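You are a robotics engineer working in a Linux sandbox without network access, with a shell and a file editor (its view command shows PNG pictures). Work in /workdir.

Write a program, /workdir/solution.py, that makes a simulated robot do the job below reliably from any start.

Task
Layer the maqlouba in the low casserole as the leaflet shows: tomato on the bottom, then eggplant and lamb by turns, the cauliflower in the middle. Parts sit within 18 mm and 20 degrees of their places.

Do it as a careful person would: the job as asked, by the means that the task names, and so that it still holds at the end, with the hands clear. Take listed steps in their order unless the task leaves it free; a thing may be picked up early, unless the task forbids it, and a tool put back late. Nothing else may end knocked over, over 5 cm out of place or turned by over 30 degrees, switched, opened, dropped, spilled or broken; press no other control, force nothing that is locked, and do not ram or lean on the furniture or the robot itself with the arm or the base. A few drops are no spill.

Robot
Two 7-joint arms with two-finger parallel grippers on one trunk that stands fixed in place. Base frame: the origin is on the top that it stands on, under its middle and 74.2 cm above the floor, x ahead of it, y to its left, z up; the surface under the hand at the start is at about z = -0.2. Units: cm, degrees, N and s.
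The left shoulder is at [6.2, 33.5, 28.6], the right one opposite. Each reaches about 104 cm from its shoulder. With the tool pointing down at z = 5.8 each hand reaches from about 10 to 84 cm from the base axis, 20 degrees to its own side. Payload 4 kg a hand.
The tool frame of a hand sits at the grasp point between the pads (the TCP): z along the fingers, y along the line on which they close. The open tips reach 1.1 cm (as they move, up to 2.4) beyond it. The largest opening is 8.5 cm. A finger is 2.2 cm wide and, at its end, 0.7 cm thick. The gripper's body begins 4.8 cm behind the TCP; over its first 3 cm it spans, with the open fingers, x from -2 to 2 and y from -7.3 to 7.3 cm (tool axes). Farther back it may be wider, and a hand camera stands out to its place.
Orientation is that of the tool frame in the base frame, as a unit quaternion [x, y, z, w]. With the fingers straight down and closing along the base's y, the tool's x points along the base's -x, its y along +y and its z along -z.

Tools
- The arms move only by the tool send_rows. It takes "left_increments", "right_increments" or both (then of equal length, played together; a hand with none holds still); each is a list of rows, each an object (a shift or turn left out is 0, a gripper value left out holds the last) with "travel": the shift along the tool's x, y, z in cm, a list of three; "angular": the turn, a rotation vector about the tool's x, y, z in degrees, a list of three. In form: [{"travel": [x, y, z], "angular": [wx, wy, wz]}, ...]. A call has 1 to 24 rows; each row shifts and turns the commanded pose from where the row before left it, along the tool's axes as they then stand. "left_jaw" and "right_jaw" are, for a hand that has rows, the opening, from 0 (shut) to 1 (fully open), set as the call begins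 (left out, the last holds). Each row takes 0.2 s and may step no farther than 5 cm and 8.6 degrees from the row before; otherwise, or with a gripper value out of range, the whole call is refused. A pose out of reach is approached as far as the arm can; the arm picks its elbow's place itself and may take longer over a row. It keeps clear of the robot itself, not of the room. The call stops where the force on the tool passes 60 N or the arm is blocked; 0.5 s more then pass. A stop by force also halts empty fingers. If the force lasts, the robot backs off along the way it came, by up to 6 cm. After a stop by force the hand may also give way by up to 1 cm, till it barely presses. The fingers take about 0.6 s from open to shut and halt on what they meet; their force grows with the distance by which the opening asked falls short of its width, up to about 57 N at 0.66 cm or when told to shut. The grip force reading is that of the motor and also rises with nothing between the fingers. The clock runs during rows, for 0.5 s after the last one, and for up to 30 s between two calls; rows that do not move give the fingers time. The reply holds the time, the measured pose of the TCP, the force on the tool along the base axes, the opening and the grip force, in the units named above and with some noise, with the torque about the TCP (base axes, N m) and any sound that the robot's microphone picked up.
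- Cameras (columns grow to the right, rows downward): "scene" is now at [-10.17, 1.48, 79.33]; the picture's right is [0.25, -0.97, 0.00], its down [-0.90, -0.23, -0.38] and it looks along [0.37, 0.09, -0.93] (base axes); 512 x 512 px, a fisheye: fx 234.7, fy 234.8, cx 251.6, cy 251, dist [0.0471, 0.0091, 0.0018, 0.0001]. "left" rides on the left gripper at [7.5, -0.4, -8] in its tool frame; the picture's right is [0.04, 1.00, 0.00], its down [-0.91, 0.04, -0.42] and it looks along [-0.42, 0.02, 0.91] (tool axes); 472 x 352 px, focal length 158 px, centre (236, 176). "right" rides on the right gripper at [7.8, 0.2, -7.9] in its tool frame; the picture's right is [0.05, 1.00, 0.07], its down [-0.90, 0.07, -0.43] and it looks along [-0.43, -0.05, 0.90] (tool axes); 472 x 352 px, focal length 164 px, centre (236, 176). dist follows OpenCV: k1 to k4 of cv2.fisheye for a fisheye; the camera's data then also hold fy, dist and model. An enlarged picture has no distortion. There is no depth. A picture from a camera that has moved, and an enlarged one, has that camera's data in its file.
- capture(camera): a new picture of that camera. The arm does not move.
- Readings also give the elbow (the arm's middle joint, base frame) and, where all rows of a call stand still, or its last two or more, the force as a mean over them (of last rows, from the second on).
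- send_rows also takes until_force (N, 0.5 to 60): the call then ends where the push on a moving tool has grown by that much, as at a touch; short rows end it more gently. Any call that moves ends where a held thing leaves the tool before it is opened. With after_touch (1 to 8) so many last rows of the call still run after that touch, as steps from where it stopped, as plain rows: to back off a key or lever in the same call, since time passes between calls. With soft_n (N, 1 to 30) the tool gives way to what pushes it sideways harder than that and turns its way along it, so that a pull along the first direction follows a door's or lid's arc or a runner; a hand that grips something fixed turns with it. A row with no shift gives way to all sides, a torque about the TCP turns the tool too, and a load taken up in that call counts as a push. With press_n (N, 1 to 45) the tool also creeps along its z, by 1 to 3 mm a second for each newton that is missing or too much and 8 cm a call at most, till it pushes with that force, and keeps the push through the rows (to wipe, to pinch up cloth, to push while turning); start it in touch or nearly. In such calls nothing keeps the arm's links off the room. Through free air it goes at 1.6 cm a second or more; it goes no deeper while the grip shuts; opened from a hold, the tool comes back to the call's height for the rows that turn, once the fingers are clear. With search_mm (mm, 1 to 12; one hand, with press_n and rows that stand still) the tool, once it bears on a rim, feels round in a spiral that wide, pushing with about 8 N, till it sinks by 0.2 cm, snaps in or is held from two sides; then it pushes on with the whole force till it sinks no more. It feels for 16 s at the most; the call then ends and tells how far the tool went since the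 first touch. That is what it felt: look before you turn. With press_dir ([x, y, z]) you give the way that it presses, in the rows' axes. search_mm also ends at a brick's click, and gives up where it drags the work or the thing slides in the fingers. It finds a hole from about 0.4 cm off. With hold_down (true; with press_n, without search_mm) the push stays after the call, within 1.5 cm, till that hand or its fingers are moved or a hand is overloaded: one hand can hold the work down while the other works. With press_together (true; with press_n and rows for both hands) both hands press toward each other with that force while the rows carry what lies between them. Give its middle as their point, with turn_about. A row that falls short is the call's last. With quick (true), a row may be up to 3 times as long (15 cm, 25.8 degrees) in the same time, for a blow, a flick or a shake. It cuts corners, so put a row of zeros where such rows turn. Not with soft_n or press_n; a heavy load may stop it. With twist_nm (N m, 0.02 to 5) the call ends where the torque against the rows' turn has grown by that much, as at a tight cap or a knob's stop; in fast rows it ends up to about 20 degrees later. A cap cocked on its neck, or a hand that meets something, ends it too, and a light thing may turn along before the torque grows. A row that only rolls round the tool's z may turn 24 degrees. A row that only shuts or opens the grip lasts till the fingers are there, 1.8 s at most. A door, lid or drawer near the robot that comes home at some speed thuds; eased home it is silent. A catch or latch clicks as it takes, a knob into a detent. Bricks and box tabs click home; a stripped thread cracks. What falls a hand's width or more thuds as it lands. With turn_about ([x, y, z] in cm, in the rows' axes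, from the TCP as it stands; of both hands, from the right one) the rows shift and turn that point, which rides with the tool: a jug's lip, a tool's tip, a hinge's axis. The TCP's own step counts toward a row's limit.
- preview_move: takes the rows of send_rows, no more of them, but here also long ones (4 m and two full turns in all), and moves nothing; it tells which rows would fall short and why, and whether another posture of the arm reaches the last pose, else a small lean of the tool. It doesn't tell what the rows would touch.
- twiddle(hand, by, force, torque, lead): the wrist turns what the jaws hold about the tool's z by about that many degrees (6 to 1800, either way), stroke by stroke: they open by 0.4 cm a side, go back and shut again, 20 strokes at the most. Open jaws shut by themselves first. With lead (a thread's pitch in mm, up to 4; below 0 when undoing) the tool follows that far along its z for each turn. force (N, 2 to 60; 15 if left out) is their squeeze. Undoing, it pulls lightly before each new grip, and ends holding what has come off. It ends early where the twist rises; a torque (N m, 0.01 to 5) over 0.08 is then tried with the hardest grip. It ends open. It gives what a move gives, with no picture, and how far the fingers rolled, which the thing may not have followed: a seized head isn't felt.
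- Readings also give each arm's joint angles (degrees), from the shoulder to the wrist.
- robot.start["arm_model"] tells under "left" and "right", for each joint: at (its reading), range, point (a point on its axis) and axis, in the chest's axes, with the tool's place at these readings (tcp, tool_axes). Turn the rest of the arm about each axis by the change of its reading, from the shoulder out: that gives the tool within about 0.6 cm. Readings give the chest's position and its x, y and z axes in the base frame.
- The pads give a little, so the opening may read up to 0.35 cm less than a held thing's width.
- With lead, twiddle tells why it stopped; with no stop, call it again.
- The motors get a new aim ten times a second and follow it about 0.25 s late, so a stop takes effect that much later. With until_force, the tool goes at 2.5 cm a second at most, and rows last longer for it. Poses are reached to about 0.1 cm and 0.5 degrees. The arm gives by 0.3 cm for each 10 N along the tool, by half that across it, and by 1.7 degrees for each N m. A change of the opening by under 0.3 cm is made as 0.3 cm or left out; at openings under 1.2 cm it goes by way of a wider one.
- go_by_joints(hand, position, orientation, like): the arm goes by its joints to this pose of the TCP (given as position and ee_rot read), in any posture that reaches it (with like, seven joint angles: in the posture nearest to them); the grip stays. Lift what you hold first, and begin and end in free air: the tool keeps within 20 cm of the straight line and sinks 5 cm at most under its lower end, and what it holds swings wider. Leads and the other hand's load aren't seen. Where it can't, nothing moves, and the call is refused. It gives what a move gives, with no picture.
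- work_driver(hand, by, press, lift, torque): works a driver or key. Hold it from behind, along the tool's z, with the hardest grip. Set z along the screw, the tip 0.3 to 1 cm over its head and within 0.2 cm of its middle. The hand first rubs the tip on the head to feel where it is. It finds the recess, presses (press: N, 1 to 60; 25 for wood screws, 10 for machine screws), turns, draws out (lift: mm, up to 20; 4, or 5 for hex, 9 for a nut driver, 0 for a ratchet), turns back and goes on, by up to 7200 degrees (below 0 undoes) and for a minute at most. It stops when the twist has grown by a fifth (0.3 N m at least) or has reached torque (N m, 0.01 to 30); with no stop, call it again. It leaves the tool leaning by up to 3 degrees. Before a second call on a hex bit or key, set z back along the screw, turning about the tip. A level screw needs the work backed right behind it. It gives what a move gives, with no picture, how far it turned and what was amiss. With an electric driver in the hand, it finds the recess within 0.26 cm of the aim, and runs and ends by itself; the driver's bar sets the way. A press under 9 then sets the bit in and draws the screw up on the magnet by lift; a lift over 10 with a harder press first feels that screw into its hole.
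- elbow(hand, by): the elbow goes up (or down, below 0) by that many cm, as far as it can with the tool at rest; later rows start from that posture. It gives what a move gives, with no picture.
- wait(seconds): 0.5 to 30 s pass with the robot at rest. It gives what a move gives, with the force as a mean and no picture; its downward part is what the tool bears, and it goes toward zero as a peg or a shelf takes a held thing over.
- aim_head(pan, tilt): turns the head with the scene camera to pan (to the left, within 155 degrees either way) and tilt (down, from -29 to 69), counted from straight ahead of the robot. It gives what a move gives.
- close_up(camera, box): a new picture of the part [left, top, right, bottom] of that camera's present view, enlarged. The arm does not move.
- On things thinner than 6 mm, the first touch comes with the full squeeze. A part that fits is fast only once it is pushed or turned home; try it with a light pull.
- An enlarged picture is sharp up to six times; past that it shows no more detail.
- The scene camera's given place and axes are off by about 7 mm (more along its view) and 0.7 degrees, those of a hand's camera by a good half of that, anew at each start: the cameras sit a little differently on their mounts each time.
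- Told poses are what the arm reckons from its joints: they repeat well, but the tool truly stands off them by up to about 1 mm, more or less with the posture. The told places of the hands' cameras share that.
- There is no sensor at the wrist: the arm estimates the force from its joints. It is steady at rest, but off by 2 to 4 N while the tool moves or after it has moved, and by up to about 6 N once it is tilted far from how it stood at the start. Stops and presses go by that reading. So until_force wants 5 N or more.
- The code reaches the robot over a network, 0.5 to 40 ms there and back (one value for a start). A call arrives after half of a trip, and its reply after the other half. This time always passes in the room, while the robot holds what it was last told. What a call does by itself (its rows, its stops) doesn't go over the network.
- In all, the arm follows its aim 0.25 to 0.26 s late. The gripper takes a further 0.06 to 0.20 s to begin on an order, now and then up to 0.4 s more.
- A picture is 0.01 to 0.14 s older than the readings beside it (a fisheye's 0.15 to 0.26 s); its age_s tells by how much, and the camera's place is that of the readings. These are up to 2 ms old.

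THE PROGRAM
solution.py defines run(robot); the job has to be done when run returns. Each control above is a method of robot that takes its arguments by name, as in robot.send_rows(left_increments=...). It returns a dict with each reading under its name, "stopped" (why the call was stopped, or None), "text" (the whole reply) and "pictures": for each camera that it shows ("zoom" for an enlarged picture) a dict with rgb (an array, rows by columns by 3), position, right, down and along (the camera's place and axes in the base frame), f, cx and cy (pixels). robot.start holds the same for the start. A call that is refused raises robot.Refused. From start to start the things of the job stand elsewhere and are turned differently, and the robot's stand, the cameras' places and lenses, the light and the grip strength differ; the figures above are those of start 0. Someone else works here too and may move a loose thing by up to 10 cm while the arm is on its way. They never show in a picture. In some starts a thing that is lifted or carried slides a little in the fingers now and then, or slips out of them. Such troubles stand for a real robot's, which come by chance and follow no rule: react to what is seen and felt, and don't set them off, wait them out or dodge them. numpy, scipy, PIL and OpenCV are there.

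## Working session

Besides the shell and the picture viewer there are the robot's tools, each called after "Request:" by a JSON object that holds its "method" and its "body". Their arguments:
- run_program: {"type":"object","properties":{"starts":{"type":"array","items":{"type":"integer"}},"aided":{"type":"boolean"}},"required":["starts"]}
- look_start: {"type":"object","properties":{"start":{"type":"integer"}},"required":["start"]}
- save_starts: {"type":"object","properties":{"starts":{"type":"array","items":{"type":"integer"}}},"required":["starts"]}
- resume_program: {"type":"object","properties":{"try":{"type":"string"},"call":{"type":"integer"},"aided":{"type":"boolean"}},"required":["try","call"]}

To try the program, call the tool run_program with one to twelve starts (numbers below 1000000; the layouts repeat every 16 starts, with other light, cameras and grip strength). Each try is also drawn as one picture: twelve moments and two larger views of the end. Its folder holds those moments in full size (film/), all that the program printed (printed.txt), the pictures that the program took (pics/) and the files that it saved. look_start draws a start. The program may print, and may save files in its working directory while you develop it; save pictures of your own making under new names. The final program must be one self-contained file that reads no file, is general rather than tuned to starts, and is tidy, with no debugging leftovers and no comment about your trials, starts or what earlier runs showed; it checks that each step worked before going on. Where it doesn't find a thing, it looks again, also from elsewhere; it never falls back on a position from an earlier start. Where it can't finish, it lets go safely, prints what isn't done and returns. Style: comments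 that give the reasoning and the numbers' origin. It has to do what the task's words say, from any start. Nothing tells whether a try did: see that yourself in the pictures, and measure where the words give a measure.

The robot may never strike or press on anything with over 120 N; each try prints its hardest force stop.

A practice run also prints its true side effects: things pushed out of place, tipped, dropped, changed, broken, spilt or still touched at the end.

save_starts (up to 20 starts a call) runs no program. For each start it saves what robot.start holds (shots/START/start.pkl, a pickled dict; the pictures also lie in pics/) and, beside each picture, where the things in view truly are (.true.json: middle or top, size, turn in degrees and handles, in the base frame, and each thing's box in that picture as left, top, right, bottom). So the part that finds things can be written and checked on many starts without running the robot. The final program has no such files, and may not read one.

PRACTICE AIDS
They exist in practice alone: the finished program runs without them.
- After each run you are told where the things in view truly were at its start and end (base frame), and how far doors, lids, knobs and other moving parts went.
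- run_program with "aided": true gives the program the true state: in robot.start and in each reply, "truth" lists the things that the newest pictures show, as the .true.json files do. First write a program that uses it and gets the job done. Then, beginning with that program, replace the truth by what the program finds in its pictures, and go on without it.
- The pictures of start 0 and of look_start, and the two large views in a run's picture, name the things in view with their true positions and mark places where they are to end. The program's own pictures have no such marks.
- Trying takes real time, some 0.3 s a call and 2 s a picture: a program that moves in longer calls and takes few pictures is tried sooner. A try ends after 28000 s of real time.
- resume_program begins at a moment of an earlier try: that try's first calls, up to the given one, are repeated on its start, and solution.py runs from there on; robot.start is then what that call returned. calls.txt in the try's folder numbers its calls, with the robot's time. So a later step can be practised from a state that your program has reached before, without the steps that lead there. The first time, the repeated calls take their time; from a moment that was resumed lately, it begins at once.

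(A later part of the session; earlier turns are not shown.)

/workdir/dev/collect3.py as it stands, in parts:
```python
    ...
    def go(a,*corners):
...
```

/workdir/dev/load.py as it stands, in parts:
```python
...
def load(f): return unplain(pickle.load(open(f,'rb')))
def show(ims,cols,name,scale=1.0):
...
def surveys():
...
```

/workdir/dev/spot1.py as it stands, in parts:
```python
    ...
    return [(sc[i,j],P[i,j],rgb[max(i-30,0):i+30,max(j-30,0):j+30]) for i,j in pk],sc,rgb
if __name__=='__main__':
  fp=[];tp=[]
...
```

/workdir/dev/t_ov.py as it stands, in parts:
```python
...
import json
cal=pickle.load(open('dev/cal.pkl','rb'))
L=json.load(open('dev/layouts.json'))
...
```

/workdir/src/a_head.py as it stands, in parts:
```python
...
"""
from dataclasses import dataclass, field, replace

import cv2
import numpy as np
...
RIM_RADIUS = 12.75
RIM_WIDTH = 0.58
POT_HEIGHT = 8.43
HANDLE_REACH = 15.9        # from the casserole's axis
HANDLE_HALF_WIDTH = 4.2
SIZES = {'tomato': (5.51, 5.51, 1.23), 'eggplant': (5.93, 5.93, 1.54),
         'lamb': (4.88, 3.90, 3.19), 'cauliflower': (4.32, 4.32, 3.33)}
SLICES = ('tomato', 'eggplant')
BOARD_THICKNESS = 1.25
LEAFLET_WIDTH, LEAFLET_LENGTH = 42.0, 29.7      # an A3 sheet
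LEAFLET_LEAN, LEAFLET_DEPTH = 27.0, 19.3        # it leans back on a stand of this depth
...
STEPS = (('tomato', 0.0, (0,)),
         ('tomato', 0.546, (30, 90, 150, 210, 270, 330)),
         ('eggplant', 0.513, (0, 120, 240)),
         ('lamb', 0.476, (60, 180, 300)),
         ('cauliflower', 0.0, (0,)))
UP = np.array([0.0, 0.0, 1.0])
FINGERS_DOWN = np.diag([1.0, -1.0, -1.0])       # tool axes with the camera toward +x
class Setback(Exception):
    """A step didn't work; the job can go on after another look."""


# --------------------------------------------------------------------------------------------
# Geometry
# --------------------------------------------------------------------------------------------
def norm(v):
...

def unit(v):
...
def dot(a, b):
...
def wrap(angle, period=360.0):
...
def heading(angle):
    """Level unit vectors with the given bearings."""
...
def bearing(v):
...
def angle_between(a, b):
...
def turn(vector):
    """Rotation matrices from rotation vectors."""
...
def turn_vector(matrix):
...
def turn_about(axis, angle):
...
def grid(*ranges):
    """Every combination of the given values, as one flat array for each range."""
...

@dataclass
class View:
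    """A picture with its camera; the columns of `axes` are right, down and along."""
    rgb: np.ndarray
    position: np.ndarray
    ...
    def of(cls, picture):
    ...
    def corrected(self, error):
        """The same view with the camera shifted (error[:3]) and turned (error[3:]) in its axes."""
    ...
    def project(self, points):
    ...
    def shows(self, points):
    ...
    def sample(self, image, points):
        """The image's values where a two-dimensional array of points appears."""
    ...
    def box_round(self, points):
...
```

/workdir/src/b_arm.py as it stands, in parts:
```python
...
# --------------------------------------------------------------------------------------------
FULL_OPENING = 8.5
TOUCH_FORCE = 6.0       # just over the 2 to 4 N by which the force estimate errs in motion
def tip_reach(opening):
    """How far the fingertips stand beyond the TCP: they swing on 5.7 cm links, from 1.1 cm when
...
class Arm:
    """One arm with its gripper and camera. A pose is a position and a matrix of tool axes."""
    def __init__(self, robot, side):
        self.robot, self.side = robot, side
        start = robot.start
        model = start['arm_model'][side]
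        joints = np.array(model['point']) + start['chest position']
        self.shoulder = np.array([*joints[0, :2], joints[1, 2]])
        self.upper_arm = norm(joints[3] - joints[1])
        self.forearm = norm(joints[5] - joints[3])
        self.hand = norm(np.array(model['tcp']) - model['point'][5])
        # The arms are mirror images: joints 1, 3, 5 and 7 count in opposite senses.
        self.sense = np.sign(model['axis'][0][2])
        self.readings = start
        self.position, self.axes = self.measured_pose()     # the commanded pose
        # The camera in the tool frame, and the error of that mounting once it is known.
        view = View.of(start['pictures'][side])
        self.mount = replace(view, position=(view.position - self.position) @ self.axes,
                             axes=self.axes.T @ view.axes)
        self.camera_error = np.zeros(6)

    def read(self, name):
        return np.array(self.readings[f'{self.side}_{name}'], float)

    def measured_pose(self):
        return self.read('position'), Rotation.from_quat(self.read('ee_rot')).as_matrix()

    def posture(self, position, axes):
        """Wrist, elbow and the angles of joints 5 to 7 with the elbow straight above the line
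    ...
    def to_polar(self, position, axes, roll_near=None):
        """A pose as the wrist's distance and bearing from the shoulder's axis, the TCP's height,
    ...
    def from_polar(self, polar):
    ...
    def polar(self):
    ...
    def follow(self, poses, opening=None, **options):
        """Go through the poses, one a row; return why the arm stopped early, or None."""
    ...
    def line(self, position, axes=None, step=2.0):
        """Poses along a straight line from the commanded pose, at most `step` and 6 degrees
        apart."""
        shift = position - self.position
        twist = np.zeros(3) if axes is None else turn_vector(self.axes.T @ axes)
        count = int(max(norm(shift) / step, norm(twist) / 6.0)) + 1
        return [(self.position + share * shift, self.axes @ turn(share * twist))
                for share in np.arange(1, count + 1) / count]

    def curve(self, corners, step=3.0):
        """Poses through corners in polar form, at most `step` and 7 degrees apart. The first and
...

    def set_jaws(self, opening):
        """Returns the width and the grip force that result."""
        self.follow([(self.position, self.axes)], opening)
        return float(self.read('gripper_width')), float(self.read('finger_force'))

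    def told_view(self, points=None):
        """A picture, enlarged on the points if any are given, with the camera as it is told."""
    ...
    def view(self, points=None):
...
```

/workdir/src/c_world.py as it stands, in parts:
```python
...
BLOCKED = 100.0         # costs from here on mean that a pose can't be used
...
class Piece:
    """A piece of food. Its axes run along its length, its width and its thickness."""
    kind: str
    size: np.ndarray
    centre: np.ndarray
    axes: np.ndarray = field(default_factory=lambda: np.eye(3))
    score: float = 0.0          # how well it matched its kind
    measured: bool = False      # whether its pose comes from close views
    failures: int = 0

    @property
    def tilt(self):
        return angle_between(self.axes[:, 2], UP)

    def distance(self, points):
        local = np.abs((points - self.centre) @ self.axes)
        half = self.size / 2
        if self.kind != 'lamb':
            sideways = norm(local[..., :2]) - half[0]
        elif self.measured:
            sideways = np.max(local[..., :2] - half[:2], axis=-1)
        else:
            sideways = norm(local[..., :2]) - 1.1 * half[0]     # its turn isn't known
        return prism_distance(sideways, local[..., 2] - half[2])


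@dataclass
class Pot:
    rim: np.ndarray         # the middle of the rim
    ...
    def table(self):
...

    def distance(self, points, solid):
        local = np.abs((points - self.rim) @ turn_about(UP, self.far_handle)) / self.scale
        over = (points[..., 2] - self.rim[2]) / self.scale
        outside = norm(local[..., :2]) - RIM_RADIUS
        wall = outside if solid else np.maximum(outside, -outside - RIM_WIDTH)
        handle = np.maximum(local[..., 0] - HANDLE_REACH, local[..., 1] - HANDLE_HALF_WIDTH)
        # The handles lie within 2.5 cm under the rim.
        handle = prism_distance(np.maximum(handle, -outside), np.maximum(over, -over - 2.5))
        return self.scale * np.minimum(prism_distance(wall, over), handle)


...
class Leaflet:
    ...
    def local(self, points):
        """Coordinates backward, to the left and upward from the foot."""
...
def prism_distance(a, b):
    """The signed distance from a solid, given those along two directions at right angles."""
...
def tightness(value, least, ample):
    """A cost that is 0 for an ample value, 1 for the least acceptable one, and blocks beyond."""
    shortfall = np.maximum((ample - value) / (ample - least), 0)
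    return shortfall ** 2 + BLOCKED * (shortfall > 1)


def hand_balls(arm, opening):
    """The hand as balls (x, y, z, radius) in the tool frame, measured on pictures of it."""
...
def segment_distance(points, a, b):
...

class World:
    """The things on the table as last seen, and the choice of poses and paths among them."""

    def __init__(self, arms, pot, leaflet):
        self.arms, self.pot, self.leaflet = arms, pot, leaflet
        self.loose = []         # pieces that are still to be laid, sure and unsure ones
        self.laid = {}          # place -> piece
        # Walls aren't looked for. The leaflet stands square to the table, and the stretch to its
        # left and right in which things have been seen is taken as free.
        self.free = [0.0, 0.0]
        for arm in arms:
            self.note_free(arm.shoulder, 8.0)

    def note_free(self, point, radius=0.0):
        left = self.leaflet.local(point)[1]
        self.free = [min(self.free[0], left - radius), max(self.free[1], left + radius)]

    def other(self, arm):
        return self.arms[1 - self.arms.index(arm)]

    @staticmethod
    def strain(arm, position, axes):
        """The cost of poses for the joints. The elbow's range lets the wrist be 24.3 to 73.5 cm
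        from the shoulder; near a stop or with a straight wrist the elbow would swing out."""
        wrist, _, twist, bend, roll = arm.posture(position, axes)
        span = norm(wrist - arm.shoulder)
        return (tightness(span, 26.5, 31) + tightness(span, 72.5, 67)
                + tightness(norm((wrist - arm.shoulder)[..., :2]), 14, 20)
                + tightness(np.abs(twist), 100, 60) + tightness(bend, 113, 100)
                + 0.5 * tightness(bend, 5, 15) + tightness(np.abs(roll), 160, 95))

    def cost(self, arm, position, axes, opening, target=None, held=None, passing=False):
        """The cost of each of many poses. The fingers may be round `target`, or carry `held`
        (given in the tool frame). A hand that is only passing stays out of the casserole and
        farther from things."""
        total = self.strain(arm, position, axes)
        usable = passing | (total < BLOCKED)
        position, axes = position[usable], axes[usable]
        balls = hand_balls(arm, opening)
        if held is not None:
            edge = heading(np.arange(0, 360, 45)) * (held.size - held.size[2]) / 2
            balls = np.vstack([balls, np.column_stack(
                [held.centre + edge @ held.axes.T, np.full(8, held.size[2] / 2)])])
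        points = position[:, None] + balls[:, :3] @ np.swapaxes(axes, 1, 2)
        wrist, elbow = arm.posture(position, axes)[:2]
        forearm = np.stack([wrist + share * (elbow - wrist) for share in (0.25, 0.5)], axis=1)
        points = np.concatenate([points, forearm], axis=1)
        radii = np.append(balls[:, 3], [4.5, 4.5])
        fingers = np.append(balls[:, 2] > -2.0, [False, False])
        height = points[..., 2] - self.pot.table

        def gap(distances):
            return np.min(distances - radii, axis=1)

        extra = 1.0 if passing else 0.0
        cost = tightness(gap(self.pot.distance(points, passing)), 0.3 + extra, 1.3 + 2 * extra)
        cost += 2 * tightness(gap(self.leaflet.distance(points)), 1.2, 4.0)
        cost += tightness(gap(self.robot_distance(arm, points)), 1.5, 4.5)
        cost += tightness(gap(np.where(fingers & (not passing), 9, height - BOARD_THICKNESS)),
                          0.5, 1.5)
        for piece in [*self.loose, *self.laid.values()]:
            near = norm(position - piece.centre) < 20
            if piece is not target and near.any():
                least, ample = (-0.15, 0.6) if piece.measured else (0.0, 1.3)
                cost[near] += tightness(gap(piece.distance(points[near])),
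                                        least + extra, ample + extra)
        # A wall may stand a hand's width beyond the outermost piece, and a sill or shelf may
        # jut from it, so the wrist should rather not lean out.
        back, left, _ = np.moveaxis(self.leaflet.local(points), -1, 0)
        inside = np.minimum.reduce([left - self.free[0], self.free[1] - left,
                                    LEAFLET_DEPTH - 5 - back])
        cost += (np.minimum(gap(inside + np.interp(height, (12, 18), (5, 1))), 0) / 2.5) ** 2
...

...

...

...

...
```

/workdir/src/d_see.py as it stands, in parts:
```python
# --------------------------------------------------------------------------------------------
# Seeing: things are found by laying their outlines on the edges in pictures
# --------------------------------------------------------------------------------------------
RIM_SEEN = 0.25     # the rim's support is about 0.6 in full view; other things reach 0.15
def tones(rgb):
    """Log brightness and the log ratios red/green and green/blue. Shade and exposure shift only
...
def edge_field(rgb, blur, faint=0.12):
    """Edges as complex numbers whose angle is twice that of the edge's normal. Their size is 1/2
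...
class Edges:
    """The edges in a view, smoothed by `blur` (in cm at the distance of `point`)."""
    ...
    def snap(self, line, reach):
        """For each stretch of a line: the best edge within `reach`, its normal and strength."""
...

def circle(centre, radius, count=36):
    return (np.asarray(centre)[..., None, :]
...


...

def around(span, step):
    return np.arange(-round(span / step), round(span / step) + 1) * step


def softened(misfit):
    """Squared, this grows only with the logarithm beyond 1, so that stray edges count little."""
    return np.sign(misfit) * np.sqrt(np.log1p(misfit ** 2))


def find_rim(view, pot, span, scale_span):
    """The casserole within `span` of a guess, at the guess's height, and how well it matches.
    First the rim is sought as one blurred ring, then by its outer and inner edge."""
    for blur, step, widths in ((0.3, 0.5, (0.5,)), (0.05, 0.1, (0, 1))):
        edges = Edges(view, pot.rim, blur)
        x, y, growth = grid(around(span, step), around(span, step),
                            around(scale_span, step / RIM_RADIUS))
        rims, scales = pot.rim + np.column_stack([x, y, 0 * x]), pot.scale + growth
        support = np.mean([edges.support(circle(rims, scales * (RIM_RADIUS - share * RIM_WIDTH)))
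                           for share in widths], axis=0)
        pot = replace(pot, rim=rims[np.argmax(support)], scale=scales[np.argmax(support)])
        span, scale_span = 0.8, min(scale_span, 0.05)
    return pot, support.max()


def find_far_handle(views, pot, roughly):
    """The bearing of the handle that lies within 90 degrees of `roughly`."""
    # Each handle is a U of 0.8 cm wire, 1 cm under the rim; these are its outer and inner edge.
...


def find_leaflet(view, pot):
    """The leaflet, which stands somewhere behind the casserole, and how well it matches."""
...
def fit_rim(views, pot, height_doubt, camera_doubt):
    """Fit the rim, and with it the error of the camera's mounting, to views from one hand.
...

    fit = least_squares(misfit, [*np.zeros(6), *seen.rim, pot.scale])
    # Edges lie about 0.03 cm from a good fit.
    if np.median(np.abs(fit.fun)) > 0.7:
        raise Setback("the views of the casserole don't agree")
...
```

```bash
cd /workdir && python3 - <<'E'
s=open('src/a_head.py').read()
s=s.replace("POT_HEIGHT = 8.43\n","POT_HEIGHT = 8.43\nPOT_DEPTH = 8.05\n")
s=s.replace("BOARD_THICKNESS = 1.25\n",'''# A slice's side as (height, radius), in shares of its thickness and its diameter.
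SLICE_PROFILES = {'tomato': ((-0.5, 0.47), (0, 0.5), (0.38, 0.495)),
                  'eggplant': ((-0.5, 0.47), (0, 0.495), (0.5, 0.482))}
# A lamb chunk is the hull of balls at these points, fitted to its outlines from all sides. Its
# lumps tell which face it lies on.
LAMB_BALL_RADIUS = 0.64
LAMB_BALLS = ((-1.78, -0.62, -0.75), (-1.32, -1.08, -1.07), (-1.56, -1.03, 0.66),
              (-1.70, 0.95, -1.06), (-1.76, 0.71, -1.02), (-1.54, 1.26, 0.53), (-1.17, 1.15, 0.98),
              (1.57, -0.97, -0.20), (1.19, -1.15, -1.02), (1.32, -1.17, 0.67), (0.78, -1.15, 0.83),
              (1.80, 0.94, -0.43), (1.29, 1.28, -1.01), (1.30, 1.07, 0.97))
BOARD_THICKNESS = 1.25
''').replace("SLICES = ('tomato', 'eggplant')\n","")
s=s.replace("from dataclasses import dataclass, field, replace\n","from dataclasses import dataclass, field, replace\nfrom functools import lru_cache\n")
s=s.replace('''

@dataclass
class View:''','''

def around(span, step):
    return np.arange(-round(span / step), round(span / step) + 1) * step


def circle(centre, radius, count=36):
    return (np.asarray(centre)[..., None, :]
            + np.asarray(radius)[..., None, None] * heading(np.linspace(0, 360, count + 1)))


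def polyline(corners, count):
    return np.concatenate([np.linspace(a, b, count, endpoint=False)
                           for a, b in zip(corners, corners[1:])] + [corners[-1:]])


def level_distance(a, b):
    return norm((a - b)[..., :2])


def at_height(point, height):
    return point * [1, 1, 0] + np.asarray(height)[..., None] * UP


@dataclass
class View:''')
open('src/a_head.py','w').write(s)

s=open('src/d_see.py').read()
a=s.index('def circle('); b=s.index('def softened(')
s=s[:a]+s[b:]
s=s.replace('''    # Edges lie about 0.03 cm from a good fit.
    if np.median(np.abs(fit.fun)) > 0.7:''','''    # Edges lie about 0.03 cm from a good fit, which is a misfit of 0.4.
    if np.median(np.abs(fit.fun[7:]).reshape(len(views), -1), axis=1).max() > 0.95:''')
open('src/d_see.py','w').write(s)

s=open('src/b_arm.py').read()
s=s.replace('''        return [(self.position + share * shift, self.axes @ turn(share * twist))
                for share in np.arange(1, count + 1) / count]
''','''        return [(self.position + share * shift, self.axes @ turn(share * twist))
                for share in np.arange(1, count + 1) / count]
''')
s=s.replace('''    def set_jaws(self, opening):
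        """Returns the width and the grip force that result."""
        self.follow([(self.position, self.axes)], opening)
        return float(self.read('gripper_width')), float(self.read('finger_force'))
''','''    def go(self, poses, opening=None):
        stopped = self.follow(poses, opening)
        if stopped:
            raise Setback(stopped)

    def feel_way_to(self, position):
        """Go slowly until something is touched; return how far is left to go. Rows of 0.2 cm
        let the force overshoot by only a few newtons."""
        stopped = self.follow(self.line(position, step=0.2), until_force=TOUCH_FORCE)
        return norm(position - self.position) if stopped else 0.0

    def set_jaws(self, opening):
        self.follow([(self.position, self.axes)], opening)

    def raise_elbow(self):
        """The elbow drifts sideways over many moves; poses are planned with it on top."""
        if norm(self.read('elbow') - self.posture(self.position, self.axes)[1]) > 8:
            self.readings = self.robot.elbow(hand=self.side, by=20)
''')
s=s.replace('''        self.camera_error = np.zeros(6)
''','''        self.camera_error = np.zeros(6)
        self.held = None        # the piece between the fingers, in the tool frame
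''',1)
s=s.replace('''    def measured_pose(self):''','''    @property
    def opening(self):
        return float(self.read('gripper_width'))

    def measured_pose(self):''')
open('src/b_arm.py','w').write(s)
E
cat > src/e_pieces.py <<'E'
# The tones of each kind, as a mean and a spread over many lights and cameras. Glare turns a
# tomato pink, so it has a second entry.
LOOKS = {'tomato': (((4.55, 0.85, 0.30), (0.28, 0.16, 0.38)),
                    ((5.15, 0.35, -0.12), (0.22, 0.10, 0.10))),
         'eggplant': (((4.75, 0.18, 0.58), (0.22, 0.10, 0.14)),),
         'lamb': (((4.50, 0.24, 0.12), (0.24, 0.11, 0.10)),),
         'cauliflower': (((5.20, -0.02, 0.09), (0.20, 0.08, 0.09)),)}
UNLIKE = 4.5        # a tone this many spreads from a kind's mean isn't of that kind
SURE_SPOT = 0.31    # food is 0.33 to 0.75 enclosed by edges; board corners reach 0.28
# The least support for a fitted outline: some 60 % of what each kind usually has.
FITS = {'tomato': 0.42, 'eggplant': 0.42, 'lamb': 0.30, 'cauliflower': 0.27}


def unlikeness(kind, tone):
    return min(norm((tone - mean) / spread) for mean, spread in LOOKS[kind])


def tone_at(point, views):
    """The tone round a point, from the view that glare has bleached least."""
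    patch = circle(point, np.linspace(0.5, 1.7, 5))
    found = [np.median(tones(view.sample(view.rgb, patch)), axis=(0, 1)) for view in views]
    return max(found, key=lambda tone: tone[1] + tone[2])


def spot(view, centre, span, scale):
    """Pieces, with rough places, that seem to lie on the level of `centre` within `span` of it.

    The picture is redrawn as seen from above. A piece is what has an edge on every side, 1.8 to
    3.4 cm from its middle; the square root makes a missing side count heavily.
    """
    cell = 0.15
    x, y = np.meshgrid(around(span, cell / 2), around(span, cell / 2))
    points = centre + np.stack([x, y, 0 * x], axis=-1)
    rgb, points = cv2.pyrDown(view.sample(view.rgb, points)), points[::2, ::2]
    edges = edge_field(rgb, 1.0) * view.shows(points)
    sides = []
    for dx, dy, _ in heading(np.arange(0.0, 360, 15)):
        facing = 2 * (edges * complex(dx, -dy) ** 2).real - np.abs(edges)
        facing = cv2.GaussianBlur(np.maximum(facing, 0), (0, 0), 0.8)
        out = [np.roll(facing, (-round(cells * dy), -round(cells * dx)), (0, 1))
               for cells in np.arange(1.8, 3.4, cell) / cell]
        sides.append([np.max(out[first:first + 5], axis=0) for first in (0, 2, 4, 6)])
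    enclosed = np.max(np.mean(np.sqrt(np.array(sides) + 0.01), axis=0) ** 2, axis=0)
    enclosed = cv2.GaussianBlur(enclosed, (0, 0), 1.0)
    peaks = (enclosed == ndimage.maximum_filter(enclosed, int(5 / cell))) & (enclosed > 0.2)
    pieces = []
    for point, score in zip(points[peaks], enclosed[peaks]):
        tone = tone_at(point, [view])
        kind = min(LOOKS, key=lambda each: unlikeness(each, tone))
        # A very clear outline counts even where glare has taken its colour.
        if view.shows(circle(point, 2.5)).all() and (unlikeness(kind, tone) < UNLIKE
                                                     or score > 0.45):
            pieces.append(Piece(kind, scale, point, score=float(score), tone=tone))
    return pieces


def distinct(pieces):
    """Of pieces that would overlap, the best seen one."""
    kept = []
    for piece in sorted(pieces, key=lambda each: (not each.measured, -each.score)):
        if all(level_distance(piece.centre, other.centre) > 3.2 for other in kept):
            kept.append(piece)
    return kept


@lru_cache
def surface(kind):
    """Points whose hull is a piece at scale 1."""
    if kind in SLICE_PROFILES:
        return np.vstack([circle(height * UP, radius, 48)
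                          for height, radius in SLICE_PROFILES[kind]]) * SIZES[kind]
    step = 30 if kind == 'lamb' else 10
    direction, rise = grid(np.arange(0.0, 360, step), np.radians(np.arange(-75, 90, step)))
    ball = heading(direction) * np.cos(rise)[:, None] + UP * np.sin(rise)[:, None]
    if kind == 'lamb':
        return np.vstack([centre + LAMB_BALL_RADIUS * ball for centre in LAMB_BALLS])
    # The floret is a slightly squat ball, cut flat below.
    return np.maximum(ball * [0.48, 0.48, 0.56] - 0.06 * UP, -0.5) * SIZES[kind]


def outlines(piece, view):
    """The lines, from a piece's middle, along which it shows edges: its silhouette and a slice's
    nearer rim."""
    points = piece.scale * surface(piece.kind) @ piece.axes.T
    pixels = view.project(piece.centre + points).astype(np.float32)
    hull = cv2.convexHull(pixels, returnPoints=False).ravel()
    hull = np.append(hull, hull[0])
    along = np.cumsum([0, *norm(np.diff(pixels[hull], axis=0))])
    lines = [np.column_stack([np.interp(np.linspace(0, along[-1], 37), along, column)
                              for column in points[hull].T])]
    if piece.kind in SLICE_PROFILES:
        height, radius = SLICE_PROFILES[piece.kind][-1]
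        side = np.sign(piece.axes[:, 2] @ (view.position - piece.centre))
        lines.append(circle(side * height * UP, radius) * piece.size @ piece.axes.T)
    return np.array(lines)


class Gauge:
    """Measures pieces near a point by fitting their outlines to one or more close views."""

    def __init__(self, views, point):
        self.views = views
        self.blurred = [Edges(view, point, 0.15) for view in views]
        self.sharp = [Edges(view, point, 0.05) for view in views]

    @staticmethod
    def support(piece, all_edges, shifts):
        centres = (piece.centre + shifts)[..., None, None, :]
        return np.mean([edges.support(centres + outlines(piece, edges.view)).mean(axis=-1)
                        for edges in all_edges], axis=0)

    def slide(self, piece, spans):
        """The piece at the best of some places within `spans` along the three axes."""
        shifts = np.column_stack(grid(*map(around, spans, (0.3, 0.3, 0.6))))
        support = self.support(piece, self.blurred, shifts)
        return replace(piece, centre=piece.centre + shifts[np.argmax(support)], score=support.max())

    def refine(self, piece, shift_doubt=(2, 2, 2), turn_doubt=(15, 15, 15)):
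        """Pull a piece's outlines onto the nearest edges. The doubts say how readily it shifts
        along and turns about each axis. The floret is too lumpy for sharp edges, and too round
        to show a turn."""
        lumpy = piece.kind == 'cauliflower'
        all_edges = self.blurred if lumpy else self.sharp
        doubt = np.array([*shift_doubt, *((0.1, 0.1, 0.1) if lumpy else turn_doubt)])
        moved = np.zeros(6)

        def misfit(change):
            axes = turn(change[3:])
            parts = [(moved + change) / doubt]
            for edges, line, found, normals, strength in marks:
                pixels = edges.project(piece.centre + change[:3] + line @ axes.T)[0]
                gaps = dot(pixels - found, normals) / edges.pixels_per_cm
                parts.append(softened(2 * gaps / reach) * strength)
            return np.concatenate(parts)

        for reach in (0.5, 0.35, 0.25, 0.15):
            marks = [(edges, line, *edges.snap(piece.centre + line, reach))
                     for edges in all_edges for line in outlines(piece, edges.view)]
            step = least_squares(misfit, np.zeros(6), x_scale=doubt, max_nfev=4).x
            moved += step
            piece = replace(piece, centre=piece.centre + step[:3], axes=turn(step[3:]) @ piece.axes)
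        return replace(piece, score=self.support(piece, all_edges, 0.0), measured=True,
                       tone=tone_at(piece.centre, self.views))

    def fit(self, guess):
        """The best pose near a guess, from every way in which its kind can lie. The rarer ways
        have to be better by a margin, since they would otherwise win by chance."""
        if guess.kind == 'lamb':
            ways = [(tip, np.arange(0.0, 360, 20), 0.05 * any(tip)) for tip in LAMB_RESTS]
        else:
            ways = [((0, 0, 0), [0.0], 0.0)]
            ways += [((20, 0, 0), np.arange(0.0, 360, 45), 0.03)] * (guess.kind in SLICE_PROFILES)
        fits = []
        for tip, turns, margin in ways:
            starts = [self.slide(replace(guess, axes=axes), (1.2, 1.2, 1.8))
                      for axes in turn_about(UP, turns) @ turn(tip)]
            for start in sorted(starts, key=lambda piece: -piece.score)[:3]:
                resting = self.refine(start, turn_doubt=(0.3, 0.3, 15))
                fits += [(resting, margin), (self.refine(resting), margin + 0.05)]
        return max(fits, key=lambda fit: fit[0].score - fit[1])[0]

    def identify(self, guess):
        """The piece that lies near a guess, or None. Its tone proposes, its outline decides."""
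        tone = tone_at(guess.centre, self.views)
        for kind in sorted(LOOKS, key=lambda each: unlikeness(each, tone)):
            if unlikeness(kind, tone) < UNLIKE + 1:
                piece = self.fit(replace(guess, kind=kind))
                if convincing(piece):
                    return piece
        return None

    def ledge(self, piece, height):
        """The way from a piece to a straight edge beside it at the given height, or None."""
        direction, distance = grid(np.arange(0.0, 360, 4), np.arange(1.0, 5.6, 0.15))
        ways = distance[:, None] * heading(direction)
        lines = ((at_height(piece.centre, height) + ways)[:, None]
                 + around(5, 0.5)[:, None] * heading(direction + 90)[:, None])
        support = np.mean([edges.support(lines) for edges in self.blurred], axis=0)
        return ways[np.argmax(support)] if support.max() > 0.3 else None


def convincing(piece, share=1.0):
    """Whether a fit is good enough, if that share of the piece's outline should be in view."""
    return piece.score > share * FITS[piece.kind] and unlikeness(piece.kind, piece.tone) < UNLIKE


E
python3 - <<'E'
s=open('/workdir/src/a_head.py').read()
s=s.replace("BOARD_THICKNESS = 1.25\n","""# The turns that put it on each of its six faces, the right one first.
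LAMB_RESTS = ((0, 0, 0), (-80, 0, 0), (90, 0, 0), (180, 0, 0), (0, 90, 0), (0, -90, 0))
BOARD_THICKNESS = 1.25
""")
open('/workdir/src/a_head.py','w').write(s)
s=open('/workdir/src/c_world.py').read()
a=s.index("    kind: str\n    size"); b=s.index("    def distance(self, points):\n        local = np.abs((points - self.centre)")
s=s[:a]+'''    kind: str
    scale: float
    centre: np.ndarray
    axes: np.ndarray = field(default_factory=lambda: np.eye(3))
    measured: bool = False      # whether its pose comes from close views
    score: float = 1.0          # how well its outline was seen
    tone: np.ndarray = None     # its brightness and colour
    ledge: np.ndarray = None    # the way from its middle to a board's edge, if one is near

    @property
    def size(self):
        return self.scale * np.array(SIZES[self.kind])

    @property
    def tilt(self):
        return angle_between(self.axes[:, 2], UP)

    def extent(self, directions):
        """How far it reaches from its middle along level or upright directions, or nearly so."""
        along = np.abs(directions @ self.axes) * self.size / 2
        return norm(along[..., :2]) + along[..., 2]

    def moved(self, shift, axes):
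        return replace(self, centre=shift + axes @ self.centre, axes=axes @ self.axes)

'''+s[b:]
open('/workdir/src/c_world.py','w').write(s)
E
cat > dev/t_fit.py <<'E'
import sys,time; sys.path.insert(0,'dev')
from load import *
cal=pickle.load(open('dev/cal.pkl','rb'))
rng=np.random.default_rng(0)
cases=[]
for n,D in surveys():
    for side,kind,c,aim,views in D.get('close',[]):
        if len(views)<2: continue
        t=min(D['truth'],key=lambda t:norm(np.array(t['centre'])-c))
        cases.append((n,kind,c,t,[v.corrected(cal[n,side]) for v in views],Pot(*cal[n]['pot']),aim))
def draw(p,v,w=190,table=0):
    im=v.rgb.copy()
    for l in outlines(p,v):
        for q in v.project(p.centre+l): cv2.circle(im,tuple(int(round(a)) for a in q),1,(0,255,0),-1)
    if p.ledge is not None:
        for q in v.project(at_height(p.centre,table+1.2)+p.ledge+around(5,.5)[:,None]*np.cross(UP,unit(p.ledge))): cv2.circle(im,tuple(int(round(a)) for a in q),2,(0,0,255),-1)
    return cv2.getRectSubPix(im,(w,w),tuple(v.project(p.centre)))
if __name__=='__main__':
    R={k:[] for k in SIZES}; ims=[]
    for n,kind,c,t,vs,pot,aim in cases:
        t0=time.time(); pt=at_height(aim,pot.table+2)
        G=Gauge(vs,pt); al=[p for v in vs for p in spot(v,pt,11,pot.scale)]; cs=distinct(al)
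        g=min(cs,key=lambda p:norm(p.centre-c)) if cs else None
        if g is None or level_distance(g.centre,c)>2.5: print('nospot',n,kind,c); continue
        g=replace(g,centre=np.mean([p.centre for p in al if norm(p.centre-g.centre)<3.2],0))
        p=G.identify(g)
        if p is None or p.kind!=kind: print('noid',n,kind,c,p,tone_at(g.centre,vs)); continue
        p.ledge=G.ledge(p,pot.table+1.2)
        dy=wrap(bearing(p.axes[:,0])-t['yaw'],180) if kind=='lamb' else 0
        e=[*(p.centre-c),p.tilt-t['tilt'],dy,p.score,g.score,unlikeness(kind,p.tone),level_distance(g.centre,c),time.time()-t0]; R[kind].append(e)
        if norm(p.centre-c)>.4 or abs(e[3])>6 or abs(dy)>6: print(n,kind,c,t['tilt'],np.array(e))
        if c[2]-t['size'][2]/2<pot.table+.4: ims.append(cv2.resize(draw(p,vs[0],300,pot.table),(150,150),interpolation=cv2.INTER_AREA))
    for k,e in R.items():
        e=np.array(e); print(k,len(e),'\n med',np.median(e,0),'\n min',e.min(0),'\n max',e.max(0))
    show(ims,10,'bad')
E
python3 dev/t_fit.py
```

```text
10 tomato [ 35.9 -46.1   0.4] 0 [-0.03  0.02 -0.2   8.23  0.    0.7   0.68  0.13  0.17  0.38]
29 cauliflower [48.4 14.   1.1] 21 [ -0.13  -0.08   0.02 -21.     0.     0.52   0.48   1.22   0.23   0.14]
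29 tomato [ 17.6 -59.4   0.9] 29 [-0.03 -0.01 -0.14 -8.92  0.    0.69  0.67  1.29  0.06  0.33]
53 tomato [ 27.8 -46.6   1.4] 0 [0.13 0.   0.14 7.79 0.   0.63 0.66 1.56 0.03 0.34]
58 eggplant [  8.6 -12.9   0.5] 0 [-0.12  0.01 -0.11  6.06  0.    0.66  0.68  1.21  0.17  0.37]
tomato 54 
 med [-0.   -0.02 -0.01  0.09  0.    0.75  0.69  1.16  0.1   0.36] 
 min [-0.12 -0.09 -0.2  -8.92  0.    0.58  0.63  0.13  0.02  0.33] 
 max [0.25 0.07 0.2  8.23 0.   0.87 0.72 2.31 0.66 0.4 ]
eggplant 24 
 med [ 0.05 -0.01 -0.04  0.06  0.    0.74  0.68  1.19  0.14  0.37] 
 min [-0.12 -0.15 -0.13 -0.84  0.    0.6   0.6   0.34  0.02  0.35] 
 max [0.15 0.06 0.21 6.06 0.   0.82 0.72 2.9  0.29 0.39]
lamb 24 
 med [ 0.02 -0.   -0.05  0.03 -0.24  0.54  0.39  1.13  0.38  1.15] 
 min [-0.05 -0.14 -0.34  0.   -1.53  0.41  0.3   0.33  0.1   1.06] 
 max [0.19 0.08 0.09 4.51 1.75 0.73 0.48 2.59 0.81 1.22]
cauliflower 8 
 med [ 0.02 -0.02 -0.03  0.    0.    0.46  0.44  1.17  0.14  0.15] 
 min [ -0.13  -0.12  -0.17 -21.     0.     0.42   0.38   0.74   0.05   0.14] 
 max [0.12 0.12 0.16 0.   0.   0.52 0.48 1.89 0.23 0.16]
```

View /workdir/v/bad.png

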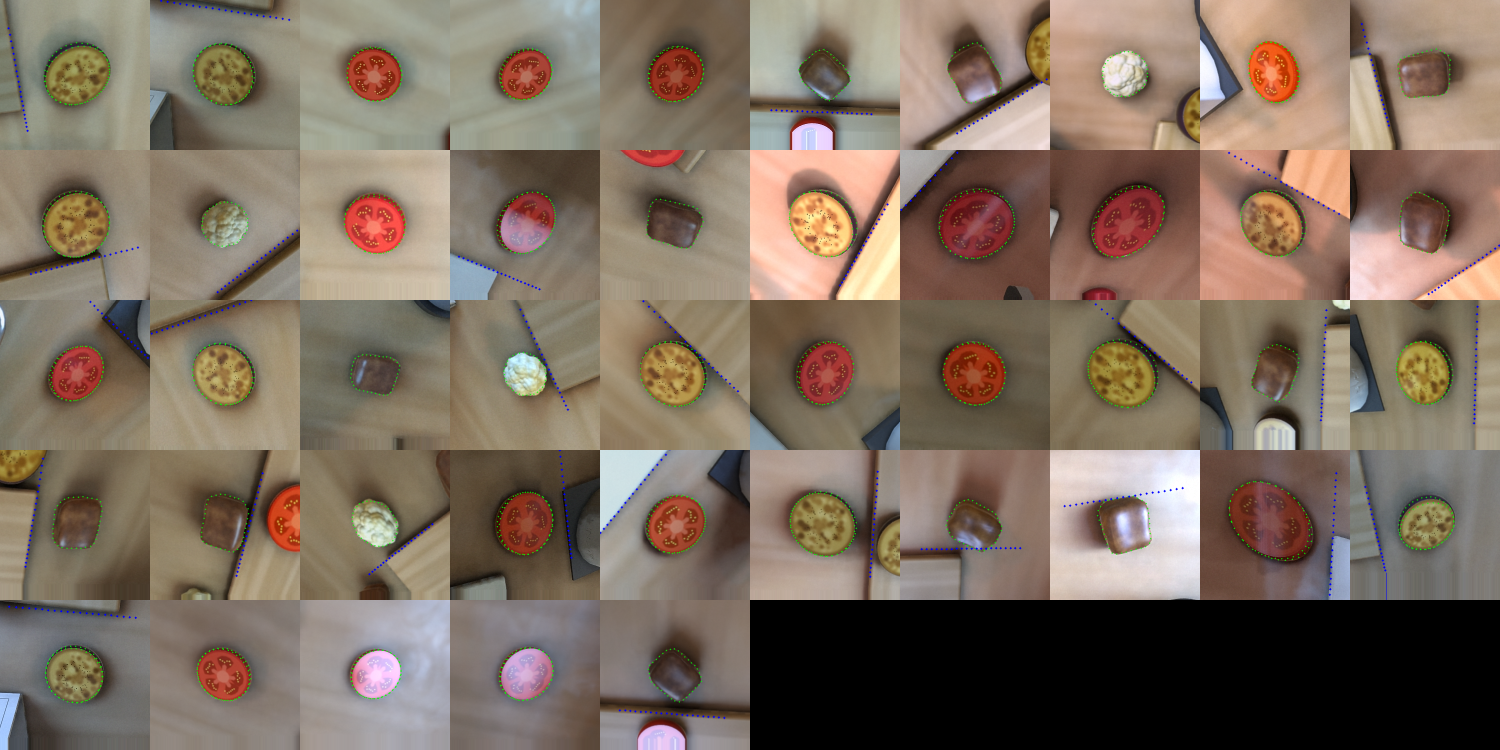

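```bash
cd /workdir && python3 - <<'E'
s=open('src/e_pieces.py').read()
s=s.replace('''                fits += [(resting, margin), (self.refine(resting), margin + 0.05)]
''','''                leaning = self.refine(resting)
                # Nothing here is thin enough to lean a piece by under 9 degrees.
                fits += [(resting, margin)] + [(leaning, margin + 0.04)] * int(leaning.tilt > 9)
''').replace("support.max() > 0.3 else","support.max() > 0.35 else")
open('src/e_pieces.py','w').write(s)

s=open('src/c_world.py').read()
s=s.replace('''    def distance(self, points, solid):''','''    @property
    def floor(self):
        return self.rim - POT_DEPTH * self.scale * UP

    def holds(self, point):
        return level_distance(point, self.rim) < RIM_RADIUS * self.scale

    def places(self):
        """The pieces as they are to lie, each with the number of its step."""
        places = []
        for step, (kind, share, bearings) in enumerate(STEPS):
            height = SIZES[kind][2] / 2 + (kind != 'tomato') * SIZES['tomato'][2]
            for outward in self.far_handle + np.array(bearings, float):
                offset = self.scale * (share * RIM_RADIUS * heading(outward) + height * UP)
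                places.append((step, Piece(kind, self.scale, self.floor + offset,
                                           turn_about(UP, outward - 90), measured=True)))
        return places

    def distance(self, points, solid=True):''')
s=s.replace("return shortfall ** 2 + BLOCKED * (shortfall > 1)","return shortfall ** 2 * np.where(shortfall > 1, BLOCKED, 1)")
a=s.index("class World:")
s=s[:a]+'''class World:
    """The things on the table as last seen, and the choice of poses and paths among them."""

    def __init__(self, arms, pot, leaflet):
        self.arms, self.pot, self.leaflet = arms, pot, leaflet
        self.outside = []       # pieces outside the casserole, sure and unsure ones
        self.inside = []        # pieces in the casserole, in their places or not
        self.clearings = []     # flat, free spots from which pieces were taken
        self.failed = []        # (arm, position, axes) of poses at which something went wrong
        # Walls aren't looked for. The leaflet stands square to the table, and the stretch to its
        # left and right in which things have been seen is taken as free.
        self.free = [0.0, 0.0]
        for arm in arms:
            self.note_free(arm.shoulder, 8.0)

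    def note_free(self, point, radius=0.0):
        left = self.leaflet.local(point)[1]
        self.free = [min(self.free[0], left - radius), max(self.free[1], left + radius)]

    def depth_in_free(self, points):
        back, left, _ = np.moveaxis(self.leaflet.local(points), -1, 0)
        return np.minimum.reduce([left - self.free[0], self.free[1] - left,
                                  LEAFLET_DEPTH - 5 - back])

    def other(self, arm):
        return self.arms[1 - self.arms.index(arm)]

    def travel_height(self, arm):
        """The TCP's least height on the way: what hangs under it clears the rim by 2 cm."""
        return self.pot.rim[2] + (3.5 if arm.held is None else 5.5)

    def frame_distance(self, points):
        """From the robot's fixed parts: the mast with its foot and plate, and the arms' columns."""
        from_mast, height = norm(points[..., :2]), points[..., 2]
        parts = [from_mast - 2.5, prism_distance(from_mast - 4.8, height - 10),
                 prism_distance(from_mast - 7.0, np.abs(height - 13) - 3)]
        parts += [segment_distance(points, at_height(arm.shoulder, 0), arm.shoulder)
                  - np.interp(height, (15, 24), (4.8, 7)) for arm in self.arms]
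        return np.minimum.reduce(parts)

    def sight_clearance(self, point, cameras):
        """How far the lines of sight to a point pass from the big things that could hide it."""
        lines = point + np.linspace(0.03, 0.8, 25)[:, None] * (cameras - point)[..., None, :]
        return np.minimum.reduce([self.frame_distance(lines), self.leaflet.distance(lines),
                                  self.pot.distance(lines, solid=False)]).min(axis=-1)

    @staticmethod
    def strain(arm, position, axes):
        """The cost of poses for the joints. The elbow's range lets the wrist be 24.3 to 73.5 cm
        from the shoulder; near a stop or with a straight wrist the elbow would swing out."""
        wrist, _, twist, bend, roll = arm.posture(position, axes)
        span = norm(wrist - arm.shoulder)
        return (tightness(span, 26.5, 31) + tightness(span, 72.5, 67)
                + tightness(level_distance(wrist, arm.shoulder), 14, 20)
                + tightness(np.abs(twist), 100, 60) + tightness(bend, 113, 100)
                + 0.5 * tightness(bend, 5, 15) + tightness(np.abs(roll), 160, 95))

    def cost(self, arm, position, axes, opening, held=None, target=None, passing=False):
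        """The cost of each of many poses. The fingers may carry `held` (given in the tool frame);
        `target` is no obstacle. A hand that is only passing stays out of the casserole and
        farther from things."""
        total = self.strain(arm, position, axes)
        usable = passing | (total < BLOCKED)
        position, axes = position[usable], axes[usable]
        balls = hand_balls(arm, opening)
        if held is not None:
            edge = heading(np.arange(0.0, 360, 45)) * (held.size - held.size[2]) / 2
            balls = np.vstack([balls, np.column_stack(
                [held.centre + edge @ held.axes.T, np.full(8, held.size[2] / 2)])])
        points = position[:, None] + balls[:, :3] @ np.swapaxes(axes, 1, 2)
        wrist, elbow = arm.posture(position, axes)[:2]
        forearm = np.stack([wrist + share * (elbow - wrist) for share in (0.25, 0.5)], axis=1)
        points = np.concatenate([points, forearm], axis=1)
        radii = np.append(balls[:, 3], [4.5, 4.5])
        # Only fingertips at work may go lower than the boards' tops.
        at_work = np.append(balls[:, 2] > -2.0, [False, False]) & (not passing)
        height = points[..., 2] - self.pot.table

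        def gap(distances):
            return np.min(distances - radii, axis=1)

        other = self.other(arm)
        joints = [other.position, *other.posture(other.position, other.axes)[:2], other.shoulder]
        robot = [segment_distance(points, a, b) - radius
                 for a, b, radius in zip(joints, joints[1:], (10, 7, 7))]
        extra = 1.0 if passing else 0.0
        cost = (tightness(gap(self.pot.distance(points, passing)), 0.3 + extra, 1.3 + 2 * extra)
                + 2 * tightness(gap(self.leaflet.distance(points)), 1.2, 4.0)
                + tightness(gap(np.minimum.reduce([*robot, self.frame_distance(points)])), 1.5, 4.5)
                + tightness(gap(height + np.where(at_work, 1.0, -BOARD_THICKNESS)), 0.8, 1.1))
        for piece in self.outside + self.inside:
            near = norm(position - piece.centre) < 20
            if piece is not target and near.any() and (piece.measured or piece.score > SURE_SPOT):
                least, ample = (-0.15, 0.6) if piece.measured else (-0.5, 1.3)
                cost[near] += tightness(gap(piece.distance(points[near])),
                                        least + extra, ample + extra)
        # A wall may stand a hand's width beyond the outermost piece, and a sill or shelf may
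        # jut from it, so the wrist should rather not lean out.
        room = gap(self.depth_in_free(points) + np.interp(height, (12, 18), (5, 1)))
        total[usable] += cost + (np.minimum(room, 0) / 2.5) ** 2
        return total

    def distrust(self, arm, position, axes):
        """A cost for poses like those that failed, so that the next try is a different one."""
        cost = np.zeros(len(position))
        for failed_arm, failed_position, failed_axes in self.failed:
            if failed_arm is arm:
                alike = dot(axes[:, :, 1], failed_axes[:, 1])
                cost += ((level_distance(position, failed_position) < 3)
                         * (2 * alike ** 4 + 0.5 * np.maximum(alike, 0)))
        return cost

    def route(self, arm, position, axes):
        """The cheapest of some paths to a pose: direct, or higher, nearer or farther round."""
        start, goal = arm.polar(), arm.to_polar(position, axes)
        paths = [[start, goal]]
        for inward, height in zip(*grid((0, 7, 15, -7), (0, 16, 22, 33))):
            bends = np.array([0.9 * start + 0.1 * goal, 0.1 * start + 0.9 * goal])
            bends[:, 0] -= inward
            bends[:, 2] = max(height, start[2], goal[2])
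            paths.append([start, *bends, goal])
        passable = []
        for corners in paths:
            poses = arm.curve(corners)
            costs = self.cost(arm, *map(np.array, zip(*poses)),
                              FULL_OPENING if arm.held is None else arm.opening, arm.held,
                              passing=True)
            worse = costs.max() - max(costs[0], costs[-1])
            if worse < 0.2 and costs.max() < BLOCKED:
                return poses
            if worse < BLOCKED / 3:
                passable.append((costs.sum() + 0.05 * len(poses), poses))
        if not passable:
            raise Setback('no path is free')
        return min(passable, key=lambda path: path[0])[1]

    def viewpoints(self, arm, point, height, unlike=()):
        """A few poses, best first, that put the camera about `height` over a point and a little
        beside it, far from the camera places `unlike`."""
        level = bearing(point - arm.shoulder)
        roll, lean, offset, side = grid(around(120, 30), (-45, -30, -15, 0, 15, 30),
                                        (6, 9, 13), np.arange(0, 360, 30))
        axes = (turn_about(heading(level + 90), lean) @ turn_about(UP, level + roll)
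                @ FINGERS_DOWN)
        camera = point + height * UP + offset[:, None] * heading(level + side)
        position = camera - axes @ arm.mount.position
        # The fingertips come into the picture 35 degrees from the tool's z, and the picture ends
        # 22 degrees on the other side; the point needs some 12 degrees of room round it.
        sight = np.einsum('ni,nij->nj', point - camera, axes)
        toward_fingers = np.degrees(np.arctan2(-sight[:, 0], sight[:, 2]))
        sideways = np.degrees(np.arctan2(np.abs(sight[:, 1]), sight[:, 2]))
        cost = (tightness(toward_fingers, 25, 16) + tightness(toward_fingers, -8, 6)
                + tightness(sideways, 38, 25))
        for earlier in unlike:
            cost += tightness(norm(camera - earlier), 0.35 * height, 0.75 * height)
        keep = cost < BLOCKED
        cost = (0.5 * cost + (lean / 60) ** 2 + (offset / 30) ** 2)[keep]
        position, axes = position[keep], axes[keep]
        cost += (self.cost(arm, position, axes, FULL_OPENING, passing=True)
                 + np.minimum(self.sight_clearance(point, camera[keep]) - 2.5, 0) ** 2 / 2
                 + np.abs(arm.posture(position, axes)[4] - arm.polar()[5]) / 300
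                 + self.distrust(arm, position, axes))
        return [(position[i], axes[i]) for i in np.argsort(cost)[:6] if cost[i] < BLOCKED]

    def over_pot(self, arm, roll, distance, setoff):
        """A pose, `distance` from the rim's middle, from which the whole rim is seen."""
        level = bearing(self.pot.rim - arm.shoulder)
        lean = around(45, 5.0)
        axes = (turn_about(heading(level + 90), lean) @ turn_about(UP, level + roll)
                @ FINGERS_DOWN)
        position = self.pot.rim - distance * axes[..., 2] - setoff * axes[..., 0]
        cost = self.cost(arm, position, axes, FULL_OPENING, passing=True) + (lean / 40) ** 2
        return position[np.argmin(cost)], axes[np.argmin(cost)]

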